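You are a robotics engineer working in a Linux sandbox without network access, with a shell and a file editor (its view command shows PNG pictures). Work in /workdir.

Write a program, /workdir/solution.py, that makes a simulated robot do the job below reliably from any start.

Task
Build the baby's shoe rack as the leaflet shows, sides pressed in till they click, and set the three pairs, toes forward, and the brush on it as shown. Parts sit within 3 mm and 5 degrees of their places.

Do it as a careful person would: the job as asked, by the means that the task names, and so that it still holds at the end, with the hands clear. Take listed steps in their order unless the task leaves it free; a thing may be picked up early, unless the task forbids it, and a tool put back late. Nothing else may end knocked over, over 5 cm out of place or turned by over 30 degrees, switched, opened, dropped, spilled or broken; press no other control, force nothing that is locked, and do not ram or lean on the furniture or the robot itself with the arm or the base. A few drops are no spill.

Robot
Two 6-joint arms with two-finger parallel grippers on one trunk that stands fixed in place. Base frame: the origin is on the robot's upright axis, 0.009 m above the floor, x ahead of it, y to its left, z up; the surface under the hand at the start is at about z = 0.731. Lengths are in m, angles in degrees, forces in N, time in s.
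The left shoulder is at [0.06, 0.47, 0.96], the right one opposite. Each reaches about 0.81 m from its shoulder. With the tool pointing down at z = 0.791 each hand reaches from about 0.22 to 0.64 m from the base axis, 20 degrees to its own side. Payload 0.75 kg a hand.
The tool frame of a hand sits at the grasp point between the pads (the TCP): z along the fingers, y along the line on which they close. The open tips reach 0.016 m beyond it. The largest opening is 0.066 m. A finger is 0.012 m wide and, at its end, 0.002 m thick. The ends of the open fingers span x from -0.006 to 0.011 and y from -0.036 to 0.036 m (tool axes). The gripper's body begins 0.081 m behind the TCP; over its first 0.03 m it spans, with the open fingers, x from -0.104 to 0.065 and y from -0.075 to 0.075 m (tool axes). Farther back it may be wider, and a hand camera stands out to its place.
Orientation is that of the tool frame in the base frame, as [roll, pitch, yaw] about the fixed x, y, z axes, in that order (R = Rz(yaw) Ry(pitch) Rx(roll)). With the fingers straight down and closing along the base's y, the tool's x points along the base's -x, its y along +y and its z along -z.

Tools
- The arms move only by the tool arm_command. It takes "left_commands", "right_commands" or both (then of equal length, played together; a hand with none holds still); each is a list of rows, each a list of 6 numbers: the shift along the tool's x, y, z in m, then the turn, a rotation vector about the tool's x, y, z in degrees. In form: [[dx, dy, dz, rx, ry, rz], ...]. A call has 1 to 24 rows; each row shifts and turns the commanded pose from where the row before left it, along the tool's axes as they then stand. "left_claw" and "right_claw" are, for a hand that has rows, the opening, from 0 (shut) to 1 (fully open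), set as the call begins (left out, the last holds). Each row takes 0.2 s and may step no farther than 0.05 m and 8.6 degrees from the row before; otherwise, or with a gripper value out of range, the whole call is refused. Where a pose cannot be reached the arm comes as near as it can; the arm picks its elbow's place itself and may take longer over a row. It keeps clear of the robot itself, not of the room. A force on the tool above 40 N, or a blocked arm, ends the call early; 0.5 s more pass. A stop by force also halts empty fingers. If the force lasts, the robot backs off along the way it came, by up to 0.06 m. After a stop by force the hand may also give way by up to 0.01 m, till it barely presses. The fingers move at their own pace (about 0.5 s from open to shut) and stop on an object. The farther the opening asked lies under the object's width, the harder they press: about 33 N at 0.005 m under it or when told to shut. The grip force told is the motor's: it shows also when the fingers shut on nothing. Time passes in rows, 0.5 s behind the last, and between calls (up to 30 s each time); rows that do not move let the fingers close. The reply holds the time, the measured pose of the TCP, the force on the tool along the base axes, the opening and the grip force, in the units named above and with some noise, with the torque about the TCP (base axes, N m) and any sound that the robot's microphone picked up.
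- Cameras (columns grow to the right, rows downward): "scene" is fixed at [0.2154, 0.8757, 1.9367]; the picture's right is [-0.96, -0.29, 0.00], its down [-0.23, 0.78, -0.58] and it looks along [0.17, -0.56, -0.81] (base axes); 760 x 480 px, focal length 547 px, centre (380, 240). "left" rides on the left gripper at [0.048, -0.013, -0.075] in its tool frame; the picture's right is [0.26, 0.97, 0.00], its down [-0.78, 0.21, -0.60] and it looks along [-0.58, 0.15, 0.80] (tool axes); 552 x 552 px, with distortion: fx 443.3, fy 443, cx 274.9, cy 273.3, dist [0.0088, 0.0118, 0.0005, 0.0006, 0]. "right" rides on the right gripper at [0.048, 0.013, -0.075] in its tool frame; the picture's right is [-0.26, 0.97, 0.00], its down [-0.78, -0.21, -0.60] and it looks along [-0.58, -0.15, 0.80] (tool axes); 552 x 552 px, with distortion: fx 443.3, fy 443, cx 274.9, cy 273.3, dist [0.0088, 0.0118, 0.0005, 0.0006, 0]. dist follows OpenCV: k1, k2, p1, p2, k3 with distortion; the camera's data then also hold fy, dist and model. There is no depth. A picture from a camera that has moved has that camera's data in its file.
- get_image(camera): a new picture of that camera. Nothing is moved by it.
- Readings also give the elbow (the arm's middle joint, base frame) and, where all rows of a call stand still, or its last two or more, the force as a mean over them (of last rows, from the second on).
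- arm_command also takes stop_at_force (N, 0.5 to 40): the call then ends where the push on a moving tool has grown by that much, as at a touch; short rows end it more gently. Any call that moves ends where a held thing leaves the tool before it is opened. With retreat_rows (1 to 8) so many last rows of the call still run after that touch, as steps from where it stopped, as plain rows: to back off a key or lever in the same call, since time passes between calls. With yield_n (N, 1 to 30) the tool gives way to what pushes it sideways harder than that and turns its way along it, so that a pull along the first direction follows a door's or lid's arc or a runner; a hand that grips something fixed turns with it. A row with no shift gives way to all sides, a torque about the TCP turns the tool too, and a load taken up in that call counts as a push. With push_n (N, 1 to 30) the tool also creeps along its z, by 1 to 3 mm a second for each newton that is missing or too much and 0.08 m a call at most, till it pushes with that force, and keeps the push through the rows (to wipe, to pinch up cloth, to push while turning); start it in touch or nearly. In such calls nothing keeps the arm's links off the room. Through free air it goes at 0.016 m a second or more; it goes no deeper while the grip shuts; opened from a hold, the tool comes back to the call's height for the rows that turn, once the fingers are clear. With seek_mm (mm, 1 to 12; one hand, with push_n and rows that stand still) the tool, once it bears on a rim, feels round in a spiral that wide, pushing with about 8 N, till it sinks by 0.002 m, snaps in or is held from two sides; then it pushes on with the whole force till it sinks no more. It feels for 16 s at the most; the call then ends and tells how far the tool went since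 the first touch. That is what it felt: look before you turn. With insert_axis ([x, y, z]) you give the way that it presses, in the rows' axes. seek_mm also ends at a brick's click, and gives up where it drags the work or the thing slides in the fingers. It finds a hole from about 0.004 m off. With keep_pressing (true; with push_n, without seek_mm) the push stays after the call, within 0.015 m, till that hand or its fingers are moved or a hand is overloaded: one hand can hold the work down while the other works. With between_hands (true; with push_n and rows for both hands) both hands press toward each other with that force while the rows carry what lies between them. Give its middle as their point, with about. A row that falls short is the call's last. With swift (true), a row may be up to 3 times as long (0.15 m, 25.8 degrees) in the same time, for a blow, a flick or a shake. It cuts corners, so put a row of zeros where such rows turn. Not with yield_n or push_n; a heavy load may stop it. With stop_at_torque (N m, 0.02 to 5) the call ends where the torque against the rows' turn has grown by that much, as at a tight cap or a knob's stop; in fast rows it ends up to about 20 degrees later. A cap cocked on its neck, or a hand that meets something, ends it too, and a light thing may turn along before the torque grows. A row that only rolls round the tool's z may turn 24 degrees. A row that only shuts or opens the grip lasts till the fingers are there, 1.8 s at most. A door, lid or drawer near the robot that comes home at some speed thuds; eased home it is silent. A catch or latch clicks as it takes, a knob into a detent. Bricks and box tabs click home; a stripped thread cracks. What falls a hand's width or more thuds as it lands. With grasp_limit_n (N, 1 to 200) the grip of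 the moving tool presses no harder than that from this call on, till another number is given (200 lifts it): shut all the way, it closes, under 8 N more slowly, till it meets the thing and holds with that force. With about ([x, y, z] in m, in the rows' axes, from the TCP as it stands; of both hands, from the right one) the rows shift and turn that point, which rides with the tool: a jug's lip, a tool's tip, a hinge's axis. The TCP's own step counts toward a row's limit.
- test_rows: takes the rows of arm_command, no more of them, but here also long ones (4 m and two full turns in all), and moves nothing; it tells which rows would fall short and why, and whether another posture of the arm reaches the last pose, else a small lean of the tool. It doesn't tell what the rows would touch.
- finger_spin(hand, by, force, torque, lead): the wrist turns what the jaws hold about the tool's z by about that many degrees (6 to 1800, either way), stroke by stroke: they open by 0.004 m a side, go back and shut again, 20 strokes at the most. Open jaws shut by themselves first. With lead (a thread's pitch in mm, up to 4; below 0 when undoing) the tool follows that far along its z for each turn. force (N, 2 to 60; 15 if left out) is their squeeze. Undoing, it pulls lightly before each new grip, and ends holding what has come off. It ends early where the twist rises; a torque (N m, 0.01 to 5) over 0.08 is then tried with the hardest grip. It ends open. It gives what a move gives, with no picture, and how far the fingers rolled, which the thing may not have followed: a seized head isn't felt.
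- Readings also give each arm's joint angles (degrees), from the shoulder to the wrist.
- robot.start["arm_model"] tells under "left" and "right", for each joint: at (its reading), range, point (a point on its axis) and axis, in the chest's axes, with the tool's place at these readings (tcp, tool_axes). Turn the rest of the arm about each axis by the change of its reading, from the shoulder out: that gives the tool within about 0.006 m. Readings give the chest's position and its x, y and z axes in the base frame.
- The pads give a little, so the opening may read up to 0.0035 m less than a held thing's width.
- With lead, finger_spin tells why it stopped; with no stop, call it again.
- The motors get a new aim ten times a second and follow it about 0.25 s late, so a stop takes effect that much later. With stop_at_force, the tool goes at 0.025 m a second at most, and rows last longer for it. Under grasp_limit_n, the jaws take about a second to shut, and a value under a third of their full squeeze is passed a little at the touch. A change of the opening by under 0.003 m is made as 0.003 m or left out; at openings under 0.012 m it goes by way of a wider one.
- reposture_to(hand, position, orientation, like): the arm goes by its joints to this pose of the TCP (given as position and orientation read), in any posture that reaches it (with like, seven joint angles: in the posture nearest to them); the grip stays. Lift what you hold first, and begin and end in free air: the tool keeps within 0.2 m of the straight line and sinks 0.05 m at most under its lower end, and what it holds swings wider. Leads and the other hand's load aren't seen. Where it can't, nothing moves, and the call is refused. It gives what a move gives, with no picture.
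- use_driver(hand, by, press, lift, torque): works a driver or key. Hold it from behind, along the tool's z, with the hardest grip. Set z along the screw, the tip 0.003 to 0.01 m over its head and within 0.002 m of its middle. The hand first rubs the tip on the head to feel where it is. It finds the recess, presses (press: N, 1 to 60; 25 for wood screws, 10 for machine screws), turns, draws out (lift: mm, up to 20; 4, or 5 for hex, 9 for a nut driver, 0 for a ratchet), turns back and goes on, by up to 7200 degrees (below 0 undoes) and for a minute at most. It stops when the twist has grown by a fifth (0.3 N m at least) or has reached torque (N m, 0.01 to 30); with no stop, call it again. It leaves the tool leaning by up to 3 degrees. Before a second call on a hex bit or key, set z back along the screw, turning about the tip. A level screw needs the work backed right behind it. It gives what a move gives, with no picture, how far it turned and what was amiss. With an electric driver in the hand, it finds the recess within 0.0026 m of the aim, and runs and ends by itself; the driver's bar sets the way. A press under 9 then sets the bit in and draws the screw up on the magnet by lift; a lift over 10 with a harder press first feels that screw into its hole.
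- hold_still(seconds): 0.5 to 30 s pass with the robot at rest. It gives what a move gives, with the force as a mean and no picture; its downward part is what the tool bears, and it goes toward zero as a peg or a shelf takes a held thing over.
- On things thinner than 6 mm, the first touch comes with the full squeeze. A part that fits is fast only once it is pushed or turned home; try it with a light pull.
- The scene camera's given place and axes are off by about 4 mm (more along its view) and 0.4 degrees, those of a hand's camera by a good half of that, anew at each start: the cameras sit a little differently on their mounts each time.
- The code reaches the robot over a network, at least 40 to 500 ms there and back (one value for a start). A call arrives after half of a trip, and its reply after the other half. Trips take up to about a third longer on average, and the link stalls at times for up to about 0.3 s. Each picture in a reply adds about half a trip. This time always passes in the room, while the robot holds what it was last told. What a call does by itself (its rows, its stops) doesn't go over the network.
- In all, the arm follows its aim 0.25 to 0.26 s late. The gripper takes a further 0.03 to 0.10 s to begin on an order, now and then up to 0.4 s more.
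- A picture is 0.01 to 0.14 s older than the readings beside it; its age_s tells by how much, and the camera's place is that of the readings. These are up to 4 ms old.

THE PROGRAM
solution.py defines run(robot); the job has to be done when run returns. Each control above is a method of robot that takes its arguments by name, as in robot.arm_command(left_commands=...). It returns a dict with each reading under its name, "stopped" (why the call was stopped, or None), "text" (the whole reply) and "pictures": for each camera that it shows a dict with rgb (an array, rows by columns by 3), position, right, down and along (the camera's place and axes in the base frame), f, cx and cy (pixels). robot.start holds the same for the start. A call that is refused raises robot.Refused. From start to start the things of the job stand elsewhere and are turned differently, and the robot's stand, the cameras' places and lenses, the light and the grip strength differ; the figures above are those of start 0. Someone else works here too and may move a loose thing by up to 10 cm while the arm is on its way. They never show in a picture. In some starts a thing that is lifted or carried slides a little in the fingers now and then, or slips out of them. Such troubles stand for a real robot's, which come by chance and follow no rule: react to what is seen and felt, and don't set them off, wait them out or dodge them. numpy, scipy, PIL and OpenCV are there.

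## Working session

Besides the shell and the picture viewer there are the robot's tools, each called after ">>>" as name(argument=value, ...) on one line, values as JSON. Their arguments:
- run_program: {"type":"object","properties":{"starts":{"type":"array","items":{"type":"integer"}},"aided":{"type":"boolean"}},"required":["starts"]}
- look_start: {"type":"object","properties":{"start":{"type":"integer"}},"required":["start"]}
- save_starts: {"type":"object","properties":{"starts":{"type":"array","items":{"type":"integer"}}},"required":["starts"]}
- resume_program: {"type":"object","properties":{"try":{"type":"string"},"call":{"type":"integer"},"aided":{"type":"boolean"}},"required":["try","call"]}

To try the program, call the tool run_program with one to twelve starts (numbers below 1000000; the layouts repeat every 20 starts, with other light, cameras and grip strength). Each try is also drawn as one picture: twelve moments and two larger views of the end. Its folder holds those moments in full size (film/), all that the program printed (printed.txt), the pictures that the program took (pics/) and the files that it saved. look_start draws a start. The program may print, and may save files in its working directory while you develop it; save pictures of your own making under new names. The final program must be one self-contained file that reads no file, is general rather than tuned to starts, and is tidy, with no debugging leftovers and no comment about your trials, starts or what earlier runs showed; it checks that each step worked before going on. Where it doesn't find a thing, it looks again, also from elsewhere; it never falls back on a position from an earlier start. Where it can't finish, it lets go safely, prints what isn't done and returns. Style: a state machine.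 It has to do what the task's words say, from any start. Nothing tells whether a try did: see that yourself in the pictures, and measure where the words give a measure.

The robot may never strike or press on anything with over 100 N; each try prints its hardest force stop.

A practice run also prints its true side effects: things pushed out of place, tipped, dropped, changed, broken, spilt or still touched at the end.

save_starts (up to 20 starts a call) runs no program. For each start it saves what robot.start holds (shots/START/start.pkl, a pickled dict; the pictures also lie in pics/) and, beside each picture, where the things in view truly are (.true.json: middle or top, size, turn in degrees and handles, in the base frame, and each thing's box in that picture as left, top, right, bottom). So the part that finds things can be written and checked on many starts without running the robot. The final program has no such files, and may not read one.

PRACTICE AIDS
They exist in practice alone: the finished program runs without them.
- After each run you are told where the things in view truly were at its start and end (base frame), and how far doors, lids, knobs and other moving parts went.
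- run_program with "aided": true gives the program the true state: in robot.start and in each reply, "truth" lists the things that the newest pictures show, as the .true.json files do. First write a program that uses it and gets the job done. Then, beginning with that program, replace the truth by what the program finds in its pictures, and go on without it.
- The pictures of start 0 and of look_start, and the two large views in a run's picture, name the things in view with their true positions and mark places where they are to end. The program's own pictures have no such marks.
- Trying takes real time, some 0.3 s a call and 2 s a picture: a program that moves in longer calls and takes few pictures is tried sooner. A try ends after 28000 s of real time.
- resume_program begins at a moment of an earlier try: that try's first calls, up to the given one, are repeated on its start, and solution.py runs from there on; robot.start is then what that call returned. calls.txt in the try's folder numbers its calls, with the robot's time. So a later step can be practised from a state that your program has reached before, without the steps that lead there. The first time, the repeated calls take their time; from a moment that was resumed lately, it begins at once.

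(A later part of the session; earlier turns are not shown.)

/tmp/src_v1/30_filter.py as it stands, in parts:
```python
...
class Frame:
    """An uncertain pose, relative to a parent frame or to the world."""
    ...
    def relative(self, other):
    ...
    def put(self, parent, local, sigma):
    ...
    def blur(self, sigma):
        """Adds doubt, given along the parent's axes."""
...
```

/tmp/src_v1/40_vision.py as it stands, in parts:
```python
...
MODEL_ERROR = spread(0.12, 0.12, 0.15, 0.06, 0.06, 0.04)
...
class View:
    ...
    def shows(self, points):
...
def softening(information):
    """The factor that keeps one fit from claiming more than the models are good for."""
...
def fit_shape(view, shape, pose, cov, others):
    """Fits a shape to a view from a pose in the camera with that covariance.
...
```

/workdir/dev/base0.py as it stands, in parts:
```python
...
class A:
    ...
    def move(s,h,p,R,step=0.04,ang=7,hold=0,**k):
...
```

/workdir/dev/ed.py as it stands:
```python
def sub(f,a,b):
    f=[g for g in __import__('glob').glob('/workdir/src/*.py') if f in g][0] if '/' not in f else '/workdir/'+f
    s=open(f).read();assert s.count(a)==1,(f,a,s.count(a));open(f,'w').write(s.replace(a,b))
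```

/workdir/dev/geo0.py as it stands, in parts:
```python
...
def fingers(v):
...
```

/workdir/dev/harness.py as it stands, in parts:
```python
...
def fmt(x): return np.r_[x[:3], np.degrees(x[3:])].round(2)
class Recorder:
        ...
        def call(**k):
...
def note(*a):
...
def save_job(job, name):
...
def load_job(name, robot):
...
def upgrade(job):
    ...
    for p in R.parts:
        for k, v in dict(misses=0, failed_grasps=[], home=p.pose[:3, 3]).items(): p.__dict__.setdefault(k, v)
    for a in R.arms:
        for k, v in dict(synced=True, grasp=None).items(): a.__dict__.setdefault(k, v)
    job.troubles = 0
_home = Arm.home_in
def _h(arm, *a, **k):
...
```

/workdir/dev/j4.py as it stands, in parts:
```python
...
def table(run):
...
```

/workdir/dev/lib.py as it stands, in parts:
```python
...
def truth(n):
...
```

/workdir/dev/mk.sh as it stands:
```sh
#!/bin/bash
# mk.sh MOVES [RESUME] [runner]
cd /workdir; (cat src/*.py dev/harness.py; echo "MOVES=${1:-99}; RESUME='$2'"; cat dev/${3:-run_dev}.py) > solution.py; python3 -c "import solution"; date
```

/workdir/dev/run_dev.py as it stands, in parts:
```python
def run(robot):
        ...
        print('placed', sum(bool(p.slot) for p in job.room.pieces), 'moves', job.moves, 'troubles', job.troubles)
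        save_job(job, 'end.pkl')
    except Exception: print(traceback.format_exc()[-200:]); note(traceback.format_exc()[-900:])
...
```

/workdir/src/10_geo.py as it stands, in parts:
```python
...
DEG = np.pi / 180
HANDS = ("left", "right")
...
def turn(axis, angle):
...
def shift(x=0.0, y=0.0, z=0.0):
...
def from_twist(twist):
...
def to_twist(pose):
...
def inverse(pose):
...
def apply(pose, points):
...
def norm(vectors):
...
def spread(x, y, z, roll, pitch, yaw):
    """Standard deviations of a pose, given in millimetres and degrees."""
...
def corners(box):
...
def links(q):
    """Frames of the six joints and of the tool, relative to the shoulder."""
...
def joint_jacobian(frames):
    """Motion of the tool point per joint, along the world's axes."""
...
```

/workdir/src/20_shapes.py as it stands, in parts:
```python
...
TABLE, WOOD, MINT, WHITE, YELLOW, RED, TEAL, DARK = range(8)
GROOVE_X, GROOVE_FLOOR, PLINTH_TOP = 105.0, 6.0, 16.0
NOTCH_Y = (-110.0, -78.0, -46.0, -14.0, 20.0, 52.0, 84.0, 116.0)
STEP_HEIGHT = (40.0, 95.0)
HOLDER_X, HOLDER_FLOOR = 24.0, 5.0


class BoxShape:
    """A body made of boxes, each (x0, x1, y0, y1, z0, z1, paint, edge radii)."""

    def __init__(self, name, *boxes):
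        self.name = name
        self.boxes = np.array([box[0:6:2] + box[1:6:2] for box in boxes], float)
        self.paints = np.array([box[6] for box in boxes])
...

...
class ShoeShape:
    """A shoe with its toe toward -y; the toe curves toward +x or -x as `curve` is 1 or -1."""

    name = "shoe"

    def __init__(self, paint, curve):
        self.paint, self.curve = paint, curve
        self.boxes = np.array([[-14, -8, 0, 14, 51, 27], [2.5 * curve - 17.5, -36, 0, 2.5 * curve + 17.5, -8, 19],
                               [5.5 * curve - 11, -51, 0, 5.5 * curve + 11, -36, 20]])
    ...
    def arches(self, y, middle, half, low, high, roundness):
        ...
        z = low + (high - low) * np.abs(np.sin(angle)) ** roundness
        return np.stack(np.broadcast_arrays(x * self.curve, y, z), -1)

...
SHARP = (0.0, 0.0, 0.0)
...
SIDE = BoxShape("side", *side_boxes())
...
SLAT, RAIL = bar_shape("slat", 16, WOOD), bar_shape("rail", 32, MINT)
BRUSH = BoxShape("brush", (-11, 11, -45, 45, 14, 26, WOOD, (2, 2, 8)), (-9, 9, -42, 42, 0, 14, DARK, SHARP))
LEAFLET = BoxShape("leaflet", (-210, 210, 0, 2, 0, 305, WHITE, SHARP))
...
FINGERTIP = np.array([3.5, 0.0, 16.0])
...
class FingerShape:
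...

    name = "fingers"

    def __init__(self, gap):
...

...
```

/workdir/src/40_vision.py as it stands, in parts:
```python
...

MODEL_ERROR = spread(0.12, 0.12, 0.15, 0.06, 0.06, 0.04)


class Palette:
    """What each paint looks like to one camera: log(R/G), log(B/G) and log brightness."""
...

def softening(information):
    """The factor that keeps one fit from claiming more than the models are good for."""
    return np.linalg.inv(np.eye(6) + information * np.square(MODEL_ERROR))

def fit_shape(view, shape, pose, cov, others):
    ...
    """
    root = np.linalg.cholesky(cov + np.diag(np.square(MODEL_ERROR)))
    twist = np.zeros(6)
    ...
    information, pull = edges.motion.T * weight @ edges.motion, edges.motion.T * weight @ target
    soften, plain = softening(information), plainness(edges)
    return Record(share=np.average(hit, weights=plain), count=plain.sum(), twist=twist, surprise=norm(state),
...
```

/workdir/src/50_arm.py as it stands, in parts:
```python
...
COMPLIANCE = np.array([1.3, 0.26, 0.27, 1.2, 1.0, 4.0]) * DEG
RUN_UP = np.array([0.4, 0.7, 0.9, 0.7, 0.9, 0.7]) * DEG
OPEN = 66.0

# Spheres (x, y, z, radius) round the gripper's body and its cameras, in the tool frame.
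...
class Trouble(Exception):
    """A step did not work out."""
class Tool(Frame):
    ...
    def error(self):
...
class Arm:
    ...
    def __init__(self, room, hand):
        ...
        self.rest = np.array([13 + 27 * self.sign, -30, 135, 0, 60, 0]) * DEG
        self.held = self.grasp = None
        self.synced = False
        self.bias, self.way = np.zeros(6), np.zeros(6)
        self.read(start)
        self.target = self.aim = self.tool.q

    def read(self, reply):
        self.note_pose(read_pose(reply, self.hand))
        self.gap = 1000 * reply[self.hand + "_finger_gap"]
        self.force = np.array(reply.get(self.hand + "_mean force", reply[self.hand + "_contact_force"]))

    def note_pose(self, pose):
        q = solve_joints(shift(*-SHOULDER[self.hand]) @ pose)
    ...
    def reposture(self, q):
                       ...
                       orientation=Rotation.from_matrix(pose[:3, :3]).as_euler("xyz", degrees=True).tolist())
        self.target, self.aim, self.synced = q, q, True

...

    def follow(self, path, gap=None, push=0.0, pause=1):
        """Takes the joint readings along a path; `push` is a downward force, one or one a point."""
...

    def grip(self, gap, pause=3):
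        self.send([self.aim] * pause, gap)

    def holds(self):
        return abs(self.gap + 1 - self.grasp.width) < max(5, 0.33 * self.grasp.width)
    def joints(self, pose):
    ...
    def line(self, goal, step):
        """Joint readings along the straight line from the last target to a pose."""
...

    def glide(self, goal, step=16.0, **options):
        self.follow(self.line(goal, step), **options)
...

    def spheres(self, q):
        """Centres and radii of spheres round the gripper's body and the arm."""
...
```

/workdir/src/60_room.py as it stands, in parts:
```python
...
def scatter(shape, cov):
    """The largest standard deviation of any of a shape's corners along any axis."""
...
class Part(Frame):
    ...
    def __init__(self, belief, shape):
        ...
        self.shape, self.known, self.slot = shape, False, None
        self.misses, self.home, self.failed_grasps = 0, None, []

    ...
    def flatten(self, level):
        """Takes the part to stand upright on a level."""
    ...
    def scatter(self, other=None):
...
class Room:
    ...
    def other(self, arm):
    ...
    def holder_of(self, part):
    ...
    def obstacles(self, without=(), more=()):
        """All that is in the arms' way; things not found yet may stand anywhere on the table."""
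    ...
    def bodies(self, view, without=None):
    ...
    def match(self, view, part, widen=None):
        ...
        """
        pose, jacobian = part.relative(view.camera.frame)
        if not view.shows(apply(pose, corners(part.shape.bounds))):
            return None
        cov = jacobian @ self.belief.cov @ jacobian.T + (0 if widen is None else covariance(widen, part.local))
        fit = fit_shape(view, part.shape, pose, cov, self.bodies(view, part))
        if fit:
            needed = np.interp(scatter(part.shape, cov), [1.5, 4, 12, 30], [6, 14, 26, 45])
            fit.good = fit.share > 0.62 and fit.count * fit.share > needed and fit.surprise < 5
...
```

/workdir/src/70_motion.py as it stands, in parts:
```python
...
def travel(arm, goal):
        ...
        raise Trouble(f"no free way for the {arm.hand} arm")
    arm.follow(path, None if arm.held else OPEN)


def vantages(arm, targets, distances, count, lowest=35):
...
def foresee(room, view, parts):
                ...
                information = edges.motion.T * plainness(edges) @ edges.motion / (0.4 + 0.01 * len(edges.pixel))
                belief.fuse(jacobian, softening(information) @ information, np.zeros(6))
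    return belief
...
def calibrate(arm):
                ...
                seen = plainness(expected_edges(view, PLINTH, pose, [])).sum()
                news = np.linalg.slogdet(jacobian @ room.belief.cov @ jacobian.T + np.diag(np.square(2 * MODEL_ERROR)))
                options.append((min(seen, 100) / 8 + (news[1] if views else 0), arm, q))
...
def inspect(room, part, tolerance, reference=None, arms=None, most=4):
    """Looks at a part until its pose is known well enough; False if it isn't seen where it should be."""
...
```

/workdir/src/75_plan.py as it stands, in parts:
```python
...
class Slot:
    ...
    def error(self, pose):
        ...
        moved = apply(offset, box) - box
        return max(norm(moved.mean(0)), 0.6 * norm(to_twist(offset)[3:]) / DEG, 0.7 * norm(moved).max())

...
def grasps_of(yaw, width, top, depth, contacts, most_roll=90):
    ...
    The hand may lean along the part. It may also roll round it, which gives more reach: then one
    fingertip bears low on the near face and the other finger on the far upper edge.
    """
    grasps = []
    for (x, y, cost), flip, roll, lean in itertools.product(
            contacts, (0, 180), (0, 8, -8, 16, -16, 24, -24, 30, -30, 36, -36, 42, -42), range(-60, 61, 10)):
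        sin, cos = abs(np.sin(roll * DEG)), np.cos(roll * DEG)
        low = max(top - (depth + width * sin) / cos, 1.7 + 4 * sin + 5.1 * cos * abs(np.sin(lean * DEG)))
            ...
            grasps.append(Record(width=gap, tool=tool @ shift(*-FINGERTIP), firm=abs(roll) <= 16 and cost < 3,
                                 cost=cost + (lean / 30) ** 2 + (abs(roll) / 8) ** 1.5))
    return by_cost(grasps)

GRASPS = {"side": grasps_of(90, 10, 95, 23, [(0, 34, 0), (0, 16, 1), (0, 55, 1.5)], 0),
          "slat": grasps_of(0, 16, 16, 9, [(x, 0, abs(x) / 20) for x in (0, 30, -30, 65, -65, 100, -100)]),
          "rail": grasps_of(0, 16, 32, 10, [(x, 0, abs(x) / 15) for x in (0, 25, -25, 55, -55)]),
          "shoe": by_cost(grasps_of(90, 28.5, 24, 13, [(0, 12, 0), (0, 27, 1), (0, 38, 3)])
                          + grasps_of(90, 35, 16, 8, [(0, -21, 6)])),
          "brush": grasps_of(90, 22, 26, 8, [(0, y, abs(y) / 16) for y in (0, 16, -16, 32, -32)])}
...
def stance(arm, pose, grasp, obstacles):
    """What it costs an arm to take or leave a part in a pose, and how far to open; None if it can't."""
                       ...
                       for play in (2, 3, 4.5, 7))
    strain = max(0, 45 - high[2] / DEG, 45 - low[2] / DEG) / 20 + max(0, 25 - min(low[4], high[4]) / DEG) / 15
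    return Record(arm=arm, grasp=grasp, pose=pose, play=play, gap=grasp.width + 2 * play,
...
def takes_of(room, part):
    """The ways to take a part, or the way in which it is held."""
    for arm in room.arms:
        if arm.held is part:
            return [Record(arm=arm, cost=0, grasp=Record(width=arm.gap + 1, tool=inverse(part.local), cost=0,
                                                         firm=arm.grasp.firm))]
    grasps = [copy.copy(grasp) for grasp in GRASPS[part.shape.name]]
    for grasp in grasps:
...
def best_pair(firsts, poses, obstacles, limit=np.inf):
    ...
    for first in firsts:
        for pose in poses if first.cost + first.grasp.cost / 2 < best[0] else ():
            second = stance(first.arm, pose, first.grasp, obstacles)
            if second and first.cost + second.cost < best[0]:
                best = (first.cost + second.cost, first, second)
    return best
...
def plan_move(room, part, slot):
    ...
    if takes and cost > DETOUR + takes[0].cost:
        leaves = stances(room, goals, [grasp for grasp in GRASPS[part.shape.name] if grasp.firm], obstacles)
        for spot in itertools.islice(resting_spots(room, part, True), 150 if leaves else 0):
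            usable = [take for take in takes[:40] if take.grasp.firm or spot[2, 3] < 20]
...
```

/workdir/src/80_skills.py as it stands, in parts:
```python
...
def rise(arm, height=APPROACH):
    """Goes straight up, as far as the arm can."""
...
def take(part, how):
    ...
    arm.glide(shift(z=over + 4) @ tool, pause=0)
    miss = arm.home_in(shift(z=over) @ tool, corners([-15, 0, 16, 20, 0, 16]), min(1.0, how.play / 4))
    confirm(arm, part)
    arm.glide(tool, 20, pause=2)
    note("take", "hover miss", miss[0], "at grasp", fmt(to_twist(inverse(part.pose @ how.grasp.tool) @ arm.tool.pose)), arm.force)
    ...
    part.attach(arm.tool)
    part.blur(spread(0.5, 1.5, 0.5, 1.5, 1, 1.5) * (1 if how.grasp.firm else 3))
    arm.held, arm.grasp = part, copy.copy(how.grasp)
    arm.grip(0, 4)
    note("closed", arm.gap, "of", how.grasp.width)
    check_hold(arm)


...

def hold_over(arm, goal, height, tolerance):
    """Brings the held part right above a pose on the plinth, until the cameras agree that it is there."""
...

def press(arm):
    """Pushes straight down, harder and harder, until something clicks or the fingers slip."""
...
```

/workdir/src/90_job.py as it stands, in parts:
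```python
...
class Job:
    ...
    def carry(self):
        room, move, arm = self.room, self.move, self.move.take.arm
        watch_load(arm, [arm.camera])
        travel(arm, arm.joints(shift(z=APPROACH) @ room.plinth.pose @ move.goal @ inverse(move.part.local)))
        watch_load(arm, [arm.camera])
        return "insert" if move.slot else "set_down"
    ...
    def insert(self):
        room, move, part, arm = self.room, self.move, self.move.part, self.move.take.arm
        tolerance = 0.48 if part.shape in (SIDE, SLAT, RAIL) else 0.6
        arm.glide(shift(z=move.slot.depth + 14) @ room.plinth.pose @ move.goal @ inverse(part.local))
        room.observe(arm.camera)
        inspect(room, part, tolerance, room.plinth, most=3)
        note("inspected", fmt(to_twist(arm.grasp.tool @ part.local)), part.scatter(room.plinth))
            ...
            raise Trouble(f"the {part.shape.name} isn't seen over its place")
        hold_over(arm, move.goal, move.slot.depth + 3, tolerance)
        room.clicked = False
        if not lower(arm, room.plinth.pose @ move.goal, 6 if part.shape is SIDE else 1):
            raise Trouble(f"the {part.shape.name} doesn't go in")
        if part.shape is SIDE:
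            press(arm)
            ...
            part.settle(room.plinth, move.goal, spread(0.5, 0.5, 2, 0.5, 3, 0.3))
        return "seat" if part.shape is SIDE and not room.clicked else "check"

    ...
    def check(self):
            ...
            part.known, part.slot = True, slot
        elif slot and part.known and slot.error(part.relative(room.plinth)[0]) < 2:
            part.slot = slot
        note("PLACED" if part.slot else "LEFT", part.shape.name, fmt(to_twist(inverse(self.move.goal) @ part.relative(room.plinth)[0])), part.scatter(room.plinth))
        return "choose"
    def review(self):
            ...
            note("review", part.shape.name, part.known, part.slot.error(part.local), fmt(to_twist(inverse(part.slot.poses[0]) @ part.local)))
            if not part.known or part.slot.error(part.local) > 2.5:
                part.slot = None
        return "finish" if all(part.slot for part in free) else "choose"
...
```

```bash
cd /workdir/dev; cat > j6.py <<'E'
from j4 import *
for run in sys.argv[1:]:
  for d in sorted(glob.glob('/workdir/runs/'+run)):
    T=table(d.split('/')[-1]);print(d[-11:],*[np.mean([t.x for t in T if t.h==h and norm(t.F)<6],0).round(1) for h in HANDS])
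R=load_job('/workdir/runs/019_start6/end.pkl',None).room
for p in R.pieces: print(p.shape.name,min((fmt(to_twist(inverse(g)@p.relative(R.plinth)[0])) for g in p.slot.poses),key=lambda x:abs(x[5])))
Z={}
for n in range(20):
    T=truth(n);z0=np.mean([t['centre'][2] for t in T if 'slat' in t['name']])-.008
    for t in T: Z.setdefault(t['name'],[]).append([t['centre'][2]-z0,*t['size']])
for k,v in Z.items(): print(k,1000*np.mean(v,0))
print(truth(3)[5])
E
python3 j6.py '010*' '011*'
```

```text
/010_start1 [ 0.5 -0.6  0.4 -0.   0.  -0.1] [ 1.1  2.1  3.2  0.4 -0.1  0.4]
010_start12 [ 0.3  0.3  0.3 -0.  -0.  -0. ] [ 1.2 -0.7  4.   0.1 -0.3 -0.1]
010_start13 [ 0.2  0.1  0.1 -0.1 -0.  -0.1] [ 1.1  0.4  3.6  0.3 -0.2  0.3]
010_start14 [ 0.5 -0.2  0.5 -0.   0.  -0.1] [ 1.1  0.6  3.3 -0.1 -0.1 -0.3]
010_start18 [ 0.1 -0.2  0.  -0.   0.   0. ] [ 1.3 -1.1  3.5 -0.2  0.1 -0.1]
/010_start3 [-0.   0.2 -0.1 -0.  -0.  -0.1] [ 0.9  0.5  3.4  0.1 -0.1  0.3]
/010_start8 [ 0.4 -0.1  0.  -0.1 -0.  -0.1] [ 0.9  0.8  4.   0.4 -0.4  0.1]
/010_start9 [ 2.3 -0.3  0.8  0.2 -0.4  0.2] [ 9.4 13.7 14.6  2.3  3.2  2. ]
/011_start6 [-0.7  0.2 -0.6  0.1  0.   0. ] [ 0.2  0.2 -0.4  0.   0.   0. ]
side [ 0.05  0.39 -0.55 -0.03  0.07 -0.04]
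side [ 0.14  0.25 -0.55 -0.02  0.04 -0.01]
slat [-0.76 -0.94 -0.54 -1.03  0.04 -0.05]
slat [ 0.35  0.51 -0.76  0.6  -0.06  0.  ]
slat [-0.21  0.43 -0.54  0.38 -0.16 -0.06]
slat [ 0.72  0.83 -0.57  0.69 -0.18 -0.04]
slat [-0.14 -0.67 -0.68 -2.02  0.06 -0.09]
slat [ 0.77  1.01 -0.61  1.9  -0.05 -0.05]
rail [ 0.19 -0.58 -0.77 -0.26  0.06 -0.06]
rail [-0.09 -0.19 -0.19  0.57  0.03 -0.06]
shoe [ 1.83  0.88 -0.98 -0.29 -2.07  0.65]
shoe [-0.29 -0.91 -1.12 -0.46  0.4  -1.04]
shoe [-0.46  0.89 -1.36 -0.4  -1.27 -1.09]
shoe [ 1.42 -0.29 -1.11 -0.33 -0.11 -0.08]
shoe [-0.64 -0.49 -1.41 -0.41  2.47 -1.59]
shoe [ 1.27  0.19 -1.61 -0.64 -1.16  0.19]
brush [-0.95  0.17 -1.73 -0.23  1.79  0.22]
rack plinth [  8. 250. 280.  16.]
rack slat [  8. 250.  16.  16.]
heel rail [ 16. 250.  16.  32.]
pram shoe [ 13.797  38.    105.     27.   ]
small shoe brush [13. 22. 90. 26.]
stepped side [ 53.  10. 260.  95.]
{'name': 'rack slat', 'centre': [0.511, 0.27, 0.755], 'size': [0.25, 0.016, 0.016], 'yaw': -104.0, 'tilt': 0, 'foot_top_z': [0.747, 0.763]}
```

```bash
cd /workdir; cp -r src /tmp/src_v2; cd dev; cat > /tmp/e.py <<'E'
from ed import sub
# ---- arm
sub('50_arm','RUN_UP = np.array([0.4, 0.7, 0.9, 0.7, 0.9, 0.7]) * DEG\n','RUN_UP, MOST_BIAS = 0.55 * DEG, spread(7, 7, 7, 1, 1, 1)\n')
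sub('50_arm','''        self.held = self.grasp = None
        self.synced = False
        self.bias, self.way = np.zeros(6), np.zeros(6)
        self.read(start)
        self.target = self.aim = self.tool.q
''','''        self.held = self.grasp = None
        # The held part as the hand's own camera sees it, which errs in the same way throughout a hold.
        self.glimpse = Frame(room.belief, None, np.eye(4), np.zeros(6))
        self.bias, self.lessons, self.way = np.zeros(6), 0, np.zeros(6)
        self.read(start)
        self.restart(self.tool.q, False)

    def restart(self, q, synced):
        """Takes the robot to aim at `q`; `synced` tells whether that is known exactly."""
        self.target, self.aim, self.commanded, self.synced = q, q, links(q)[6], synced
        self.bias, self.lessons = np.zeros(6), 0
''')
sub('50_arm','        self.bias, self.lessons, self.way = np.zeros(6), 0, np.zeros(6)\n','        self.way = np.zeros(6)\n')
s=open('/workdir/src/50_arm.py').read()
a=s.index('        self.target, self.aim, self.synced = q, q, True');b=s.index('    def follow(')
s=s[:a]+'''        self.restart(q, True)

    def rows_to(self, aim):
        """As few rows as take the commanded pose to an aim along a straight line of the joints."""
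        for count in itertools.count(1):
            poses = [self.commanded]
            for q in np.linspace(self.aim, aim, count + 1)[1:]:
                pose = links(q)[6]
                poses.append(shift(*pose[:3, 3]) @ from_twist(self.bias) @ shift(*-pose[:3, 3]) @ pose)
            steps = np.array([to_twist(inverse(a) @ b) for a, b in zip(poses, poses[1:])])
            if norm(steps[:, :3]).max() < 46 and norm(steps[:, 3:]).max() < 8.2 * DEG:
                self.aim, self.commanded = aim, poses[-1]
                return (steps / spread(1000, 1000, 1000, 1, 1, 1)).tolist()

    def send(self, aims, gap, **options):
        rows = [row for aim in aims for row in self.rows_to(aim)]
        if gap is not None:
            options[self.hand + "_claw"] = float(np.clip(gap / OPEN, 0, 1))
        for first in range(0, len(rows), 24):
            reply = self.room.call("arm_command", **{self.hand + "_commands": rows[first:first + 24]}, **options)
            if reply["stopped"] or "out of reach" in reply["text"]:
                self.restart(self.tool.q, False)
                raise Trouble(f"the {self.hand} arm was stopped: {reply['stopped'] or 'out of reach'}")

'''+s[b:]
a=s.index('    def glide(');b=s.index('    def spheres(')
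s=s[:a]+'''    def glide(self, goal, step=9.0, **options):
        self.follow(self.line(goal, step), **options)

    def learn(self):
        """In free air: puts a share of what the tool fell short by into the later aims."""
        self.lessons += 1
        short = joint_jacobian(links(self.tool.q)) @ (self.target - self.tool.q)
        self.bias = np.clip(self.bias + short / (min(self.lessons, 4) + 0.5), -MOST_BIAS, MOST_BIAS)

    def home_in(self, goal, points, tolerance, tries=5):
        """Comes down on a pose until the tool's `points` lie level with their places.

        Each joint makes a run-up from the same side every time, so its friction repeats.
        """
        q = self.joints(goal)
        back = self.joints(shift(z=10) @ goal) - q
        back = np.where(back < 0, -1, 1) * np.maximum(np.abs(back), RUN_UP)
        for attempt in range(tries):
            self.follow([q + share * back for share in (1, 1, 1, 0.65, 0.35, 0.12, 0)], pause=2)
            self.learn()
            miss = apply(self.tool.pose, points) - apply(goal, points)
            if norm(miss * [1, 1, 0.4]).max() < tolerance + 0.15 * attempt:
                break
        return miss

'''+s[b:]
open('/workdir/src/50_arm.py','w').write(s)
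sub('50_arm','''    def grip(self, gap, pause=3):
        self.send([self.aim] * pause, gap)
''','''    def grip(self, gap, pause=3):
        soft = self.held and self.held.shape.name == "shoe"
        self.send([self.aim] * pause, gap, grasp_limit_n=SOFT_GRIP if soft else 200)
''')
sub('50_arm','OPEN = 66.0\n','OPEN, SOFT_GRIP = 66.0, 15\n')
sub('70_motion','    arm.follow(path, None if arm.held else OPEN)\n','    arm.follow(path, None if arm.held else OPEN)\n    arm.lessons = 0\n')
# ---- shapes
sub('20_shapes','105.0, 6.0, 16.0','105.0, 5.4, 16.0')
sub('20_shapes','HOLDER_X, HOLDER_FLOOR = 24.0, 5.0\n','''HOLDER_X, HOLDER_FLOOR = 24.0, 5.0
# How well one fit can tell the pose of a shape with exact edges, and of one that is only roughly modelled.
FINE, ROUGH = spread(0.12, 0.12, 0.15, 0.06, 0.06, 0.04), spread(0.35, 0.4, 0.6, 0.8, 2, 0.6)
''')
sub('20_shapes','''    def __init__(self, name, *boxes):
        self.name = name
''','''    def __init__(self, name, *boxes, error=FINE):
        self.name, self.error = name, error
''')
sub('20_shapes','(-9, 9, -42, 42, 0, 14, DARK, SHARP))','(-9, 9, -42, 42, 0, 14, DARK, SHARP),\n                 error=ROUGH)')
sub('20_shapes','''    name = "shoe"

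    def __init__(self, paint, curve):
        self.paint, self.curve = paint, curve
''','''    name, error = "shoe", ROUGH

    def __init__(self, paint, curve, slimness=1.0):
        self.paint, self.curve, self.slimness = paint, curve, slimness
''')
sub('20_shapes','np.broadcast_arrays(x * self.curve, y, z)','np.broadcast_arrays(x * self.curve * self.slimness, y, z)')
sub('20_shapes','    name = "fingers"\n','    name, error = "fingers", FINE\n')
sub('40_vision','MODEL_ERROR = spread(0.12, 0.12, 0.15, 0.06, 0.06, 0.04)\n\n\n','')
sub('40_vision','''def softening(information):
    """The factor that keeps one fit from claiming more than the models are good for."""
    return np.linalg.inv(np.eye(6) + information * np.square(MODEL_ERROR))''','''def softening(information, shape):
    """The factor that keeps one fit from claiming more than the model of a shape is good for."""
    return np.linalg.inv(np.eye(6) + information * np.square(shape.error))''')
sub('40_vision','np.diag(np.square(MODEL_ERROR)))','np.diag(np.square(shape.error)))')
sub('40_vision','softening(information), plainness','softening(information, shape), plainness')
sub('70_motion','softening(information) @','softening(information, part.shape) @')
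sub('70_motion','2 * MODEL_ERROR','2 * FINE')
sub('60_room','''        pose, jacobian = part.relative(view.camera.frame)
        if not view.shows(apply(pose, corners(part.shape.bounds))):
            return None
''','''        arm, shape = self.holder_of(part), part.shape
        pose, jacobian = (arm.glimpse if arm and view.camera is arm.camera else part).relative(view.camera.frame)
        if not view.shows(apply(pose, corners(shape.bounds))):
            return None
        if arm and shape.name == "shoe":
            shape = ShoeShape(shape.paint, shape.curve, np.clip(arm.gap / arm.grasp.width, 0.8, 1))
''')
sub('60_room','fit_shape(view, part.shape, pose, cov, self.bodies(view, part))','fit_shape(view, shape, pose, cov, self.bodies(view, part))')
sub('60_room','np.interp(scatter(part.shape, cov)','np.interp(scatter(shape, cov)')
sub('60_room','        self.misses, self.home, self.failed_grasps = 0, None, []','        self.misses, self.redos, self.home, self.failed_grasps = 0, 0, None, []')
# ---- plan
sub('75_plan','0.7 * norm(moved).max())','0.7 * np.abs(moved[:, 2]).max())')
sub('75_plan','''    fingertip bears low on the near face and the other finger on the far upper edge.
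    """
    grasps = []
    for (x, y, cost), flip, roll, lean in itertools.product(
            contacts, (0, 180), (0, 8, -8, 16, -16, 24, -24, 30, -30, 36, -36, 42, -42), range(-60, 61, 10)):
''','''    fingertip bears low on the near face and the other finger on the far upper edge. Once lifted, the
    part may turn square to the fingers.
    """
    grasps = []
    for (x, y, cost), flip, lean, roll in itertools.product(
            contacts, (0, 180), range(-60, 61, 10), (0, 8, -8, 16, -16, 24, -24, 30, -30, 36, -36, 42, -42)):
''')
sub('75_plan','''                                 cost=cost + (lean / 30) ** 2 + (abs(roll) / 8) ** 1.5))
''','''                                 cost=cost + (lean / 30) ** 2 + (abs(roll) / 8) ** 1.5, roll=roll))
            square = next(grasp for grasp in reversed(grasps) if not grasp.roll)
            grasps[-1].outcomes = [square] if abs(roll) <= 8 else [square, grasps[-1]]
''')
sub('75_plan','''    strain = max(0, 45 - high[2] / DEG, 45 - low[2] / DEG) / 20 + max''','''    strain = (max(0, 45 - high[2] / DEG, 60 - low[2] / DEG) / 22) ** 2 + max''')
sub('75_plan','''    for arm in room.arms:
        if arm.held is part:
            return [Record(arm=arm, cost=0, grasp=Record(width=arm.gap + 1, tool=inverse(part.local), cost=0,
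                                                         firm=arm.grasp.firm))]
''','''    arm = room.holder_of(part)
    if arm:
        hold = Record(width=arm.grasp.width, tool=inverse(part.local), cost=0, firm=arm.grasp.firm)
        hold.outcomes = [hold]
        return [Record(arm=arm, cost=0, grasp=hold)]
''')
sub('75_plan','''        for pose in poses if first.cost + first.grasp.cost / 2 < best[0] else ():
            second = stance(first.arm, pose, first.grasp, obstacles)
            if second and first.cost + second.cost < best[0]:
''','''        square, *others = first.grasp.outcomes
        for pose in poses if first.cost + square.cost / 2 < best[0] else ():
            second = stance(first.arm, pose, square, obstacles)
            if second and first.cost + second.cost < best[0] \\
                    and all(stance(first.arm, pose, grasp, obstacles) for grasp in others):
''')
sub('75_plan','[grasp for grasp in GRASPS[part.shape.name] if grasp.firm], obstacles)','[grasp for grasp in GRASPS[part.shape.name]\n                                       if grasp.firm and not grasp.roll], obstacles)')
# ---- skills
s=open('/workdir/src/80_skills.py').read()
a=s.index('def hold_over(');b=s.index('def press(')
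s=s[:a]+'''def foot_of(shape):
    return corners(shape.bounds * [0.85, 0.95, 0, 0.85, 0.95, 0])


def stray(room, part, goal):
    """How far a part lies to the side of a pose on the plinth."""
    foot = foot_of(part.shape)
    return norm((apply(part.relative(room.plinth)[0], foot) - apply(goal, foot))[:, :2]).max()


def hold_over(arm, goal, height, tolerance):
    """Brings the held part right above a pose on the plinth, until the cameras agree that it is there."""
    room, part = arm.room, arm.held
    for _ in range(3):
        tool = shift(z=height) @ room.plinth.pose @ goal @ inverse(part.local)
        arm.glide(shift(z=4) @ tool, pause=0)
        arm.home_in(tool, apply(part.local, foot_of(part.shape)), tolerance)
        watch_load(arm, [arm.camera, room.other(arm).camera], 0.2)
        note("over", stray(room, part, goal))
        if stray(room, part, goal) < tolerance + 0.7:
            break


def lower(arm, pose, enough):
    """Lowers the held part in short steps till it is `enough` above a pose; False if it catches."""
    tool, stalls = pose @ inverse(arm.held.local), 0

    def height():
        return apply(arm.tool.pose, FINGERTIP)[2] - apply(tool, FINGERTIP)[2]

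    while height() > enough and stalls < (2 if height() > 2.5 else 1):
        before = height()
        arm.glide(shift(z=max(before - 5.5, -1.5)) @ tool, 3, pause=2)
        stalls = stalls + 1 if height() > before - 1.5 else 0
    note("lowered", height(), fmt(to_twist(inverse(pose) @ arm.held.pose)), arm.force)
    return height() < max(enough, 2.5)


def put_down(arm, goal, depth, tolerance, enough=1.0):
    """Sets the held part into a pose on the plinth, starting over if it catches or lands beside it."""
    room, part = arm.room, arm.held
    for attempt in range(4):
        hold_over(arm, goal, depth + 3, max(0.7, tolerance / 3))
        if lower(arm, room.plinth.pose @ goal, enough) and stray(room, part, goal) < tolerance + 0.4 * attempt:
            return
        rise(arm, depth + 5)
        inspect(room, part, 0.5, room.plinth, most=1)
    raise Trouble(f"the {part.shape.name} doesn't go into its place")


'''+s[b:]
open('/workdir/src/80_skills.py','w').write(s)
sub('80_skills','min(1.0, how.play / 4))','0.3 + how.play / 6)')
sub('80_skills','    arm.glide(tool, 20, pause=2)','    arm.glide(tool, 5, pause=2)')
sub('80_skills','''    part.blur(spread(0.5, 1.5, 0.5, 1.5, 1, 1.5) * (1 if how.grasp.firm else 3))
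    arm.held, arm.grasp = part, copy.copy(how.grasp)
    arm.grip(0, 4)
    note("closed", arm.gap, "of", how.grasp.width)
    check_hold(arm)
''','''    part.nominal = shift(y=-apply(part.local @ how.grasp.tool, FINGERTIP)[1]) @ part.nominal
    settling = spread(0.5, 1, 0.5, 1.5, 1, 1.5) + abs(how.grasp.roll) * spread(0.03, 0.1, 0.1, 0.5, 0.05, 0.05)
    part.blur(settling)
    arm.held, arm.grasp = part, copy.copy(how.grasp)
    arm.glimpse.put(part, np.eye(4), 2 * part.shape.error + spread(0.3, 0.3, 0.7, 0.5, 0.3, 0.1))
    arm.grip(0, 5)
    note("closed", arm.gap, "of", how.grasp.width)
    watch_load(arm, [arm.camera], 0)
    part.blur(settling * [1, 0.3, 1, 1, 1, 0.3])
''')
# ---- job
sub('90_job','''        watch_load(arm, [arm.camera])
        travel(arm, arm.joints''','''        watch_load(arm, [arm.camera], 0.5)
        travel(arm, arm.joints''')
sub('90_job','''        watch_load(arm, [arm.camera])
        return "insert"''','''        watch_load(arm, [arm.camera], 0.5)
        return "insert"''')
sub('90_job','''        room, move, arm = self.room, self.move, self.move.take.arm
        hold_over(arm, move.goal, 8, 1.2)
        lower(arm, room.plinth.pose @ move.goal, 1)
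''','''        move, arm = self.move, self.move.take.arm
        put_down(arm, move.goal, 6, 6)
''')
sub('90_job','''        tolerance = 0.48 if part.shape in (SIDE, SLAT, RAIL) else 0.6
''','''        guided = part.shape in (SIDE, SLAT, RAIL)
''')
sub('90_job','inspect(room, part, tolerance, room.plinth, most=3)','inspect(room, part, 0.5 if guided else 1.2, room.plinth, most=3)')
sub('90_job','''        hold_over(arm, move.goal, move.slot.depth + 3, tolerance)
        room.clicked = False
        if not lower(arm, room.plinth.pose @ move.goal, 6 if part.shape is SIDE else 1):
            raise Trouble(f"the {part.shape.name} doesn't go in")
''','''        room.clicked = False
        put_down(arm, move.goal, move.slot.depth, 2.6 if guided else 1.4, 6 if part.shape is SIDE else 1)
''')
sub('90_job','''        return "seat" if part''','''        if not guided:
            part.flatten(move.goal[2, 3])
        return "seat" if part''')
sub('90_job','''        elif slot and part.known and slot.error(part.relative(room.plinth)[0]) < 2:
            part.slot = slot
''','''        elif slot and part.known and slot.error(part.relative(room.plinth)[0]) < min(1.9 + 0.2 * part.redos, 2.7):
            part.slot = slot
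        elif slot:
            part.redos += 1
''')
sub('90_job','''part.slot.error(part.local) > 2.5:
                part.slot = None''','''part.slot.error(part.local) > min(2.3 + 0.2 * part.redos, 2.9):
                part.slot, part.redos = None, part.redos + 1''')
sub('dev/harness.py','''        for k, v in dict(misses=0,''','''        for k, v in dict(redos=0, misses=0,''')
sub('dev/harness.py','''        for k, v in dict(synced=True, grasp=None).items(): a.__dict__.setdefault(k, v)
''','''        for k, v in dict(synced=True, grasp=None).items(): a.__dict__.setdefault(k, v)
        if not hasattr(a, 'glimpse'): a.glimpse = Frame(R.belief, None, np.eye(4), np.zeros(6)); a.commanded = links(a.aim)[6]; a.bias = np.zeros(6); a.lessons = 0
''')
sub('dev/run_dev.py',"        save_job(job, 'end.pkl')","        save_job(job, 'end.pkl'); rec.get_image(camera='scene')")
E
python3 - <<'E'
import sys; sys.path.insert(0,'/workdir/dev'); exec(open('/tmp/e.py').read())
E
cat p1.py; grep -n MODEL_ERROR ../src/* harness.py; time python3 p1.py 6
```

```text
from lib import *
def truth_room(n):
    st=pickle.load(open(f'/workdir/shots/{n}/start.pkl','rb'));tr=truth(n);R=Room(Record(start=st,get_image=lambda camera:st));R.base.nominal=shift(z=-tr[0]['foot_top_z'][0]*1e3)
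    v=R.shoot(R.scene)
    for t in tr:
        nm=[k for k in('plinth','slat','rail','brush','shoe','side') if k in t['name']][0];c=[p for p in R.parts if p.shape.name==nm and not p.known]
        if nm!='side' and c: c[0].settle(None,shift(*np.array(t['centre'][:2])*1e3)@turn(2,(t['yaw']+180*(nm=='shoe'))*DEG),LYING)
    R.match(v,R.plinth);R.discover_leaflet(v);R.front=R.plinth.pose[0,3]-135
    O=Obstacles(R.solids());R.holder.settle(None,max((shift(*R.plinth.pose[:3,3]+[x,y,0])@turn(2,a*DEG) for x in range(-60,61,15) for y in range(-230,-180,10) for a in range(-104,-73,3)),key=lambda P:O.distance(apply(P,skin(HOLDER))).min()),LYING)
    for side, x in zip(R.parts[3:5], (-HOLDER_X, HOLDER_X)): side.settle(R.holder, shift(x, 0, HOLDER_FLOOR), LYING)
    R.pieces=[p for p in R.pieces if p.known or p.settle(None,shift(450,560),LYING) or 1]
    return R
def simulate(R):
    s=''
    for k in range(40):
        filled=[p.slot for p in R.pieces]
        slots = next(filter(None, ([slot for slot in step if slot not in filled] for step in STEPS)), None)
        if not slots: return s+f' DONE {k}'
        m=next(filter(None, moves_toward(R, slots)), None)
        if not m: return s+f' FAIL {slots[0].shape.name}'
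        g=gdesc(m.take.grasp).split()
        if not m.slot or m.cost>4 or g[1] not in('roll0','roll-0'): s+=f' {m.part.shape.name[:2]}{R.parts.index(m.part)}{m.take.arm.hand[0].upper()}{g[0][4:]}/{g[1][4:]}({m.cost:.0f})'+('' if m.slot else f'>z{m.leave.pose[2,3]:.0f}')
        else: s+='.'
        m.part.settle(None,m.leave.pose,LYING);m.part.slot=m.slot
    return s+' LOOP'
if __name__=='__main__':
  for n in map(int,sys.argv[1:]):
    R=truth_room(n);t=time.time();print(f'{n} L{int(R.leaflet.known)}:',simulate(R),round(time.time()-t),'s',flush=True)
6 L1:  si4R-20/0(4)>z16....... sl5L10/-8(4). ra12L-0/0(0)>z0 ra12L-0/0(0)>z0 ra12L-0/0(0)>z0 ra12L-0/0(0)>z0 ra12L-0/0(0)>z0 ra12L-0/0(0)>z0 ra12L-0/0(0)>z0 ra12L-0/0(0)>z0 ra12L-0/0(0)>z0 ra12L-0/0(0)>z0 ra12L-0/0(0)>z0 ra12L-0/0(0)>z0 ra12L-0/0(0)>z0 ra12L-0/0(0)>z0 ra12L-0/0(0)>z0 ra12L-0/0(0)>z0 ra12L-0/0(0)>z0 ra12L-0/0(0)>z0 ra12L-0/0(0)>z0 ra12L-0/0(0)>z0 ra12L-0/0(0)>z0 ra12L-0/0(0)>z0 ra12L-0/0(0)>z0 ra12L-0/0(0)>z0 ra12L-0/0(0)>z0 ra12L-0/0(0)>z0 ra12L-0/0(0)>z0 ra12L-0/0(0)>z0 ra12L-0/0(0)>z0 ra12L-0/0(0)>z0 LOOP 60 s
real	1m1.755s
user	1m0.343s
sys	0m0.147s
```

```bash
cd /workdir/dev; cat > /tmp/e.py <<'E'
from ed import sub
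sub('75_plan','''    """A place on the plinth; `depth` is how far a part runs between others on its way down into it."""
''','''    """A place on the plinth; `depth` is how far a part runs between others on its way down into it.

    A bar may also enter its notches a little rolled, which keeps the fingers off the tier behind it.
    """
''')
sub('75_plan','''        self.poses = [shift(x, y, z) @ turn(2, angle) for angle in turns]
''','''        rolls = np.array([0, 4.5, -4.5, 9, -9] if shape in (SLAT, RAIL) else [0]) * DEG
        self.poses = [shift(x, y, z) @ turn(2, angle) for angle in turns]
        self.entries = [pose @ shift(z=10 + 7 * abs(roll)) @ turn(0, roll) @ shift(z=-10)
                        for roll in rolls for pose in self.poses]
''')
sub('75_plan','''    return Record(arm=arm, grasp=grasp, pose=pose, play=play, gap=grasp.width + 2 * play,
                  cost=grasp.cost / 2 + 0.6 * (4 - margin) + max(0, 20 - body) / 10 + strain)''','''    tilt = np.median(np.abs(pose[2, :3]))
    return Record(arm=arm, grasp=grasp, pose=pose, play=play, gap=grasp.width + 2 * play,
                  cost=grasp.cost / 2 + 0.6 * (4 - margin) + max(0, 20 - body) / 10 + strain + 8 * tilt)''')
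sub('75_plan','[room.plinth.pose @ pose for pose in slot.poses]','[room.plinth.pose @ pose for pose in slot.entries]')
sub('90_job','''        room.clicked = False
        put_down(''','''        self.adapt()
        room.clicked = False
        put_down(''')
sub('90_job','''    def carry(self):
''','''    def adapt(self):
        """Fits the end of the move to the way in which the part has come to lie in the fingers."""
        room, move = self.room, self.move
        goals = [room.plinth.pose @ goal for goal in (move.slot.entries if move.slot else [move.goal])
                 if goal[:3, 0] @ move.goal[:3, 0] > 0]
        leave = best_pair(takes_of(room, move.part), goals, room.obstacles([move.part]))[2]
        if leave:
            move.leave, move.goal = leave, inverse(room.plinth.pose) @ leave.pose
        return leave

    def carry(self):
''')
E
python3 - <<'E'
import sys; sys.path.insert(0,'/workdir/dev'); exec(open('/tmp/e.py').read())
E
(python3 p1.py 6 0 1 3 4 5 7 8 9 10 > /tmp/pa.txt &  python3 p1.py 11 12 13 14 15 16 17 18 19 > /tmp/pb.txt; wait); cat /tmp/pa.txt /tmp/pb.txt | cut -c1-330
```

```text
6 L1:  si4R-20/0(4)>z16....... sl5L10/-8(4)...... sh17R-20/0(8)>z100 sh17L40/8(3) sh18R-40/0(4). DONE 19 26 s
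0 L1: .......... sh15R-0/0(4)>z45. sh16R-0/0(4)>z45.. sh14R30/8(6)>z100. sh17R20/0(5)>z100. sh18R40/0(6)>z100.. DONE 22 22 s
1 L1:  br19L30/0(1)>z0 si3R30/0(5)>z16....... sl5L-10/8(2).... sh13R30/30(11)>z0.. sh17R-40/0(5)>z100. sh18R-30/0(6)>z100 sh18L-0/-8(1). DONE 22 27 s
3 L1:  si3R-0/0(4)>z16..... sl6L10/8(1) sl9L10/8(2) sl10L20/-42(14)>z0... sh15R-0/0(4)>z45. sh16R10/8(2).. sh17R-0/0(5)>z100. sh18R-0/0(5)>z100. br19R10/-8(1) DONE 22 40 s
4 L1:  br19R40/0(5)>z0 si3R-0/0(4)>z16....... sl10L10/-8(3).. sh15R-0/0(4)>z45.... sh17R20/0(5)>z100. sh18R10/0(5)>z100.. DONE 22 23 s
5 L1:  si4R-0/0(4)>z16...... sl5L-0/-8(1) sl10L10/-16(4).. sh15R-0/0(4)>z45.. sh13R10/8(3). sh17R20/0(4)>z100... DONE 20 24 s
7 L1:  br19R-40/0(2)>z0 si4R-0/0(4)>z16....... sl5L-0/-16(4)...... sh17R20/0(4)>z100... DONE 20 32 s
8 L1:  sh13L-40/-24(7)>z0 si4R10/0(4)>z16....... sl7L-20/16(6)...... sh17R40/8(8)>z100. sh18R10/0(5)>z0.. DONE 21 27 s
9 L1:  si4R20/0(4)>z16...... sl10L10/-8(4) sl9L-10/-30(12)>z0. ra11L40/0(4). sh15R-0/0(4)>z45. sh16R-0/0(4)>z45. sh13R-0/0(4)>z45.. sh17R20/0(6)>z100. sh18R20/0(9)>z100 sh18L-30/-8(2) br19R40/8(6) DONE 24 38 s
10 L1:  br19L-30/0(1)>z0 sh17L-50/16(11)>z0 si4R-0/0(4)>z16..... sl7L-0/8(1) sl6L-0/-8(1) sl5L-0/-24(14)>z0... sh15R-0/0(4)>z45... sh14R-20/8(2). sh18R-20/0(5)>z100.. DONE 23 50 s
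11 L1:  si4R-0/0(4)>z16...... sl6L-0/-8(1) sl5L-0/-30(10)>z0....... sh17R20/0(4)>z100. sh18R-30/-8(2) br19R30/16(6) DONE 20 55 s
12 L1:  si3R-0/0(4)>z16..... sl6L10/8(1). sl5L-0/-36(16)>z0... sh15R-30/-8(2).. sh14R-30/8(2) sh17R-20/0(4)>z100.. br19R-10/16(2) DONE 20 53 s
13 L1:  si4R10/0(4)>z16............ sh13R10/-8(1) sh14R-40/8(5) sh17R-40/0(6)>z100. sh18R-40/0(4) br19R-10/-36(11)>z0. DONE 20 29 s
14 L1:  si3R10/0(4)>z16....... sl5L-0/-36(11)>z0... sh14R10/0(4)>z100. sh13R30/-8(7)>z100. sh16R10/0(4)>z100.... br19R30/0(5)>z100. DONE 23 48 s
15 L1:  br19L-40/0(4)>z0....... sl5L-0/-8(1).. sh15R-0/0(4)>z45. sh16R-0/0(4)>z45... sh17R20/0(4)>z100. sh18R20/0(4)>z100.. DONE 22 23 s
16 L1:  br19R40/0(4)>z0 si4R20/0(4)>z16..... sl7L-0/-8(1).... sh15R-0/0(4)>z45.... sh17R10/0(7)>z100 sh17L30/8(2) sh18R30/0(6)>z100 sh18L-30/-8(2). DONE 22 23 s
17 L1:  sh18L-30/30(10)>z0 si4R30/0(5)>z16....... sl9L-10/8(1).. sh15R-0/0(4)>z45. sh16R-0/0(4)>z45... sh17R30/0(6)>z100. sh18L30/0(5)>z0.. DONE 23 22 s
18 L1:  br19L30/-24(8)>z0 si4R20/0(4)>z16.......... sh15R20/0(4)>z45.. sh13R10/-42(13)>z0.. sh17R30/0(9)>z100 sh17L40/8(3).. DONE 22 25 s
19 L1:  si3R10/0(4)>z16....... sl5L-0/8(1).. sh15R-0/0(4)>z45. sh16R-30/-8(2).. sh17R30/0(6)>z100 sh17L20/8(1) sh18R20/0(6)>z100.. DONE 21 22 s
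```

```bash
cd /workdir/dev; python3 -c "
from ed import sub
sub('90_job','''leave.pose
        return leave
''','''leave.pose
''')"; ./mk.sh 4 019_start6/job0486.pkl
```

```text
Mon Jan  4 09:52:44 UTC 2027
```

>>> resume_program(try="019_start6", call=486, aided=true)

```text
start 6: the program ran to its end; ended at 1096 s after 43 calls; force stops 1, the hardest at 49 N; side effects: none; picture: runs/020_start6/film.png
truly, at the start (base frame, m): rack plinth middle [0.44, 0.016, 0.752], turned -81.0 degrees; rack slat middle [0.228, 0.302, 0.752], turned -85.0 degrees; rack slat middle [0.289, 0.282, 0.752], turned -86.0 degrees; rack slat middle [0.37, 0.336, 0.752], turned -82.0 degrees; heel rail middle [0.332, 0.286, 0.76], turned -83.0 degrees; rack slat middle [0.627, 0.303, 0.752], turned 88.0 degrees; rack slat middle [0.423, 0.309, 0.752], turned -91.0 degrees; rack slat middle [0.537, 0.352, 0.752], turned -88.0 degrees; heel rail middle [0.487, 0.358, 0.76], turned -83.0 degrees; pram shoe middle [0.629, -0.275, 0.758], turned 100.0 degrees; pram shoe middle [0.675, -0.382, 0.758], turned 106.0 degrees; pram shoe middle [0.35, -0.277, 0.758], turned 93.0 degrees; pram shoe middle [0.357, -0.355, 0.758], turned -96.0 degrees; pram shoe middle [0.524, -0.47, 0.758], turned 93.0 degrees; pram shoe middle [0.478, -0.297, 0.758], turned -22.0 degrees; small shoe brush middle [0.663, -0.162, 0.757], turned -51.0 degrees
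truly, at the end (base frame, m): rack plinth middle [0.44, 0.016, 0.752], turned -82.0 degrees; rack slat middle [0.395, 0.009, 0.781], turned 99.0 degrees; rack slat middle [0.491, 0.023, 0.836], turned 98.0 degrees; rack slat middle [0.331, -0.001, 0.781], turned 99.0 degrees; heel rail middle [0.281, 0.317, 0.76], turned -78.0 degrees; rack slat middle [0.46, 0.018, 0.836], turned 99.0 degrees; rack slat middle [0.522, 0.029, 0.836], turned -82.0 degrees; rack slat middle [0.362, 0.005, 0.781], turned 98.0 degrees; heel rail middle [0.554, 0.033, 0.844], turned -81.0 degrees; pram shoe middle [0.629, -0.275, 0.758], turned 100.0 degrees; pram shoe middle [0.675, -0.382, 0.758], turned 106.0 degrees; pram shoe middle [0.35, -0.277, 0.758], turned 93.0 degrees; pram shoe middle [0.357, -0.355, 0.758], turned -96.0 degrees; pram shoe middle [0.524, -0.47, 0.758], turned 93.0 degrees; pram shoe middle [0.478, -0.297, 0.758], turned -22.0 degrees; small shoe brush middle [0.663, -0.162, 0.757], turned -51.0 degrees
placed 9 moves 11 troubles 4
```

```bash
cd /workdir; sed -E 's/ (pl|ho|si|sl|sh|br)[0-9]+!?:[^ ]*//g' runs/020_start6/notes.txt | cut -c1-200 | head -50; cd dev; python3 j1.py '020*' 486-500
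```

```text
[486] == pick t=0 cpu=2 rail 12 left lean-0 roll0 at[ 0. 0. 22.] cost 2.29 from [333. 291. 0.] SLOT [ -0. -12. 31.]
[488]  view l ra12:0.74/60/2.3
[490]  view l ra12:1.00/37/1.6
[494] EXTRA {'left hand out of reach, approached as far as the arm can': "row 7 (row 7: the arm would meet the robot's body; short by 0.008 m and 2.0 degrees)"}
[494] TROUBLE pick the left arm was stopped: out of reach
[496] == pick t=1033 cpu=3 rail 12 left lean-10 roll0 at[ 0. 0. 22.] cost 2.35 from [333. 292. 0.] SLOT [ -0. -12. 31.]
[498]  view l ra12:0.96/54/2.0
[500]  view l ra12:1.00/20/1.2
[503]  home 1 0.92 q2 120
[504]  view l ra12:1.00/38/0.1
[505] take hover miss [-0.57 0.54 -0.7 ] at grasp [-182.86 69. 2.07 -9.73 -3.8 -23.31] [ 0.03 -0.26 0.64]
[505] TROUBLE pick the fingers don't get round the rail
[505] == pick t=1051 cpu=5 rail 12 left lean-10 roll0 at[ 0. 0. 22.] cost 2.35 from [329. 294. 0.] SLOT [ -0. -12. 31.]
[507]  view l 
[509]  view l 
[511]  view l ra12:0.98/64/1.9
[515] EXTRA {'left hand out of reach, approached as far as the arm can': "row 1 (row 1: the arm would meet the robot's body; short by 0.008 m and 2.0 degrees)"}
[515] TROUBLE pick the left arm was stopped: out of reach
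[517] == pick t=1075 cpu=7 rail 12 left lean-0 roll8 at[ 0. 0. 21.] cost 2.78 from [329. 295. 0.] SLOT [ -0. -12. 31.]
[519]  view l ra12:1.00/43/0.6 ra11:0.99/36/0.8
[521]  view l ra12:1.00/26/1.6
[524]  home 1 0.70 q2 121
[525]  view l ra12:1.00/53/1.5
[526] EXTRA {'stopped': 'stopped in row 4 (left hand): the force on the tool passed its limit at 49 N (the readings are from after the stop); the commanded pose is now the measured one', 'left hand ou
[526] TROUBLE pick the left arm was stopped: stopped in row 4 (left hand): the force on the tool passed its limit at 49 N (the readings are from after the stop); the commanded pose is now the measured
[527] EXTRA {'stops so far': '1, the hardest at 49 N'}
[528] EXTRA {'stops so far': '1, the hardest at 49 N'}
487 l 16 q [   0.53   44.27   91.71  -50.99   87.17 -108.41] aim-q+sag [ 0.15  0.69 -0.68 -0.13  0.34 -0.13] [0.5, 0.2, 0.5] 0.0659
489 l 12 q [ -32.49    9.96  123.39   -1.24   49.28 -129.98] aim-q+sag [ 0.24 -0.51 -0.19  0.06  0.32  0.28] [1.2, -0.8, -0.5] 0.0659
491 l 1 q [ -32.48    9.94  123.38   -1.04   49.43 -130.12] aim-q+sag [ 0.24 -0.5  -0.19 -0.14  0.18  0.42] [0.2, 0.2, -0.6] 0.03
492 l 5 q [ -32.48   15.95  124.72   -1.06   42.29 -130.21] aim-q+sag [ 0.17  0.5   0.09 -0.18 -0.17  0.5 ] [1.0, 0.6, 1.0] 0.03
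493 l 9 q [ -32.44   16.52  124.99   -1.19   41.25 -129.75] aim-q+sag [ 0.61  0.55 -0.07 -0.01  0.14  0.04] [0.2, 0.1, 0.5] 0.03Traceback (most recent call last):
  File "/workdir/dev/j1.py", line 13, in <module>
    if any(int(a)<=i<=int(b) for a,b in (x.split('-') for x in sys.argv[2:])): print(i,h[0],len(k[h+'_commands']),'q',np.degrees(q).round(2),'aim-q+sag',np.degrees(qa-q+SAG*gravity_torque(links(q),.03)).round(2),r[h+'_contact_force'],r[h+'_finger_gap'])
                                                                                                                                                                    ~~^~
TypeError: unsupported operand type(s) for -: 'NoneType' and 'float'
```

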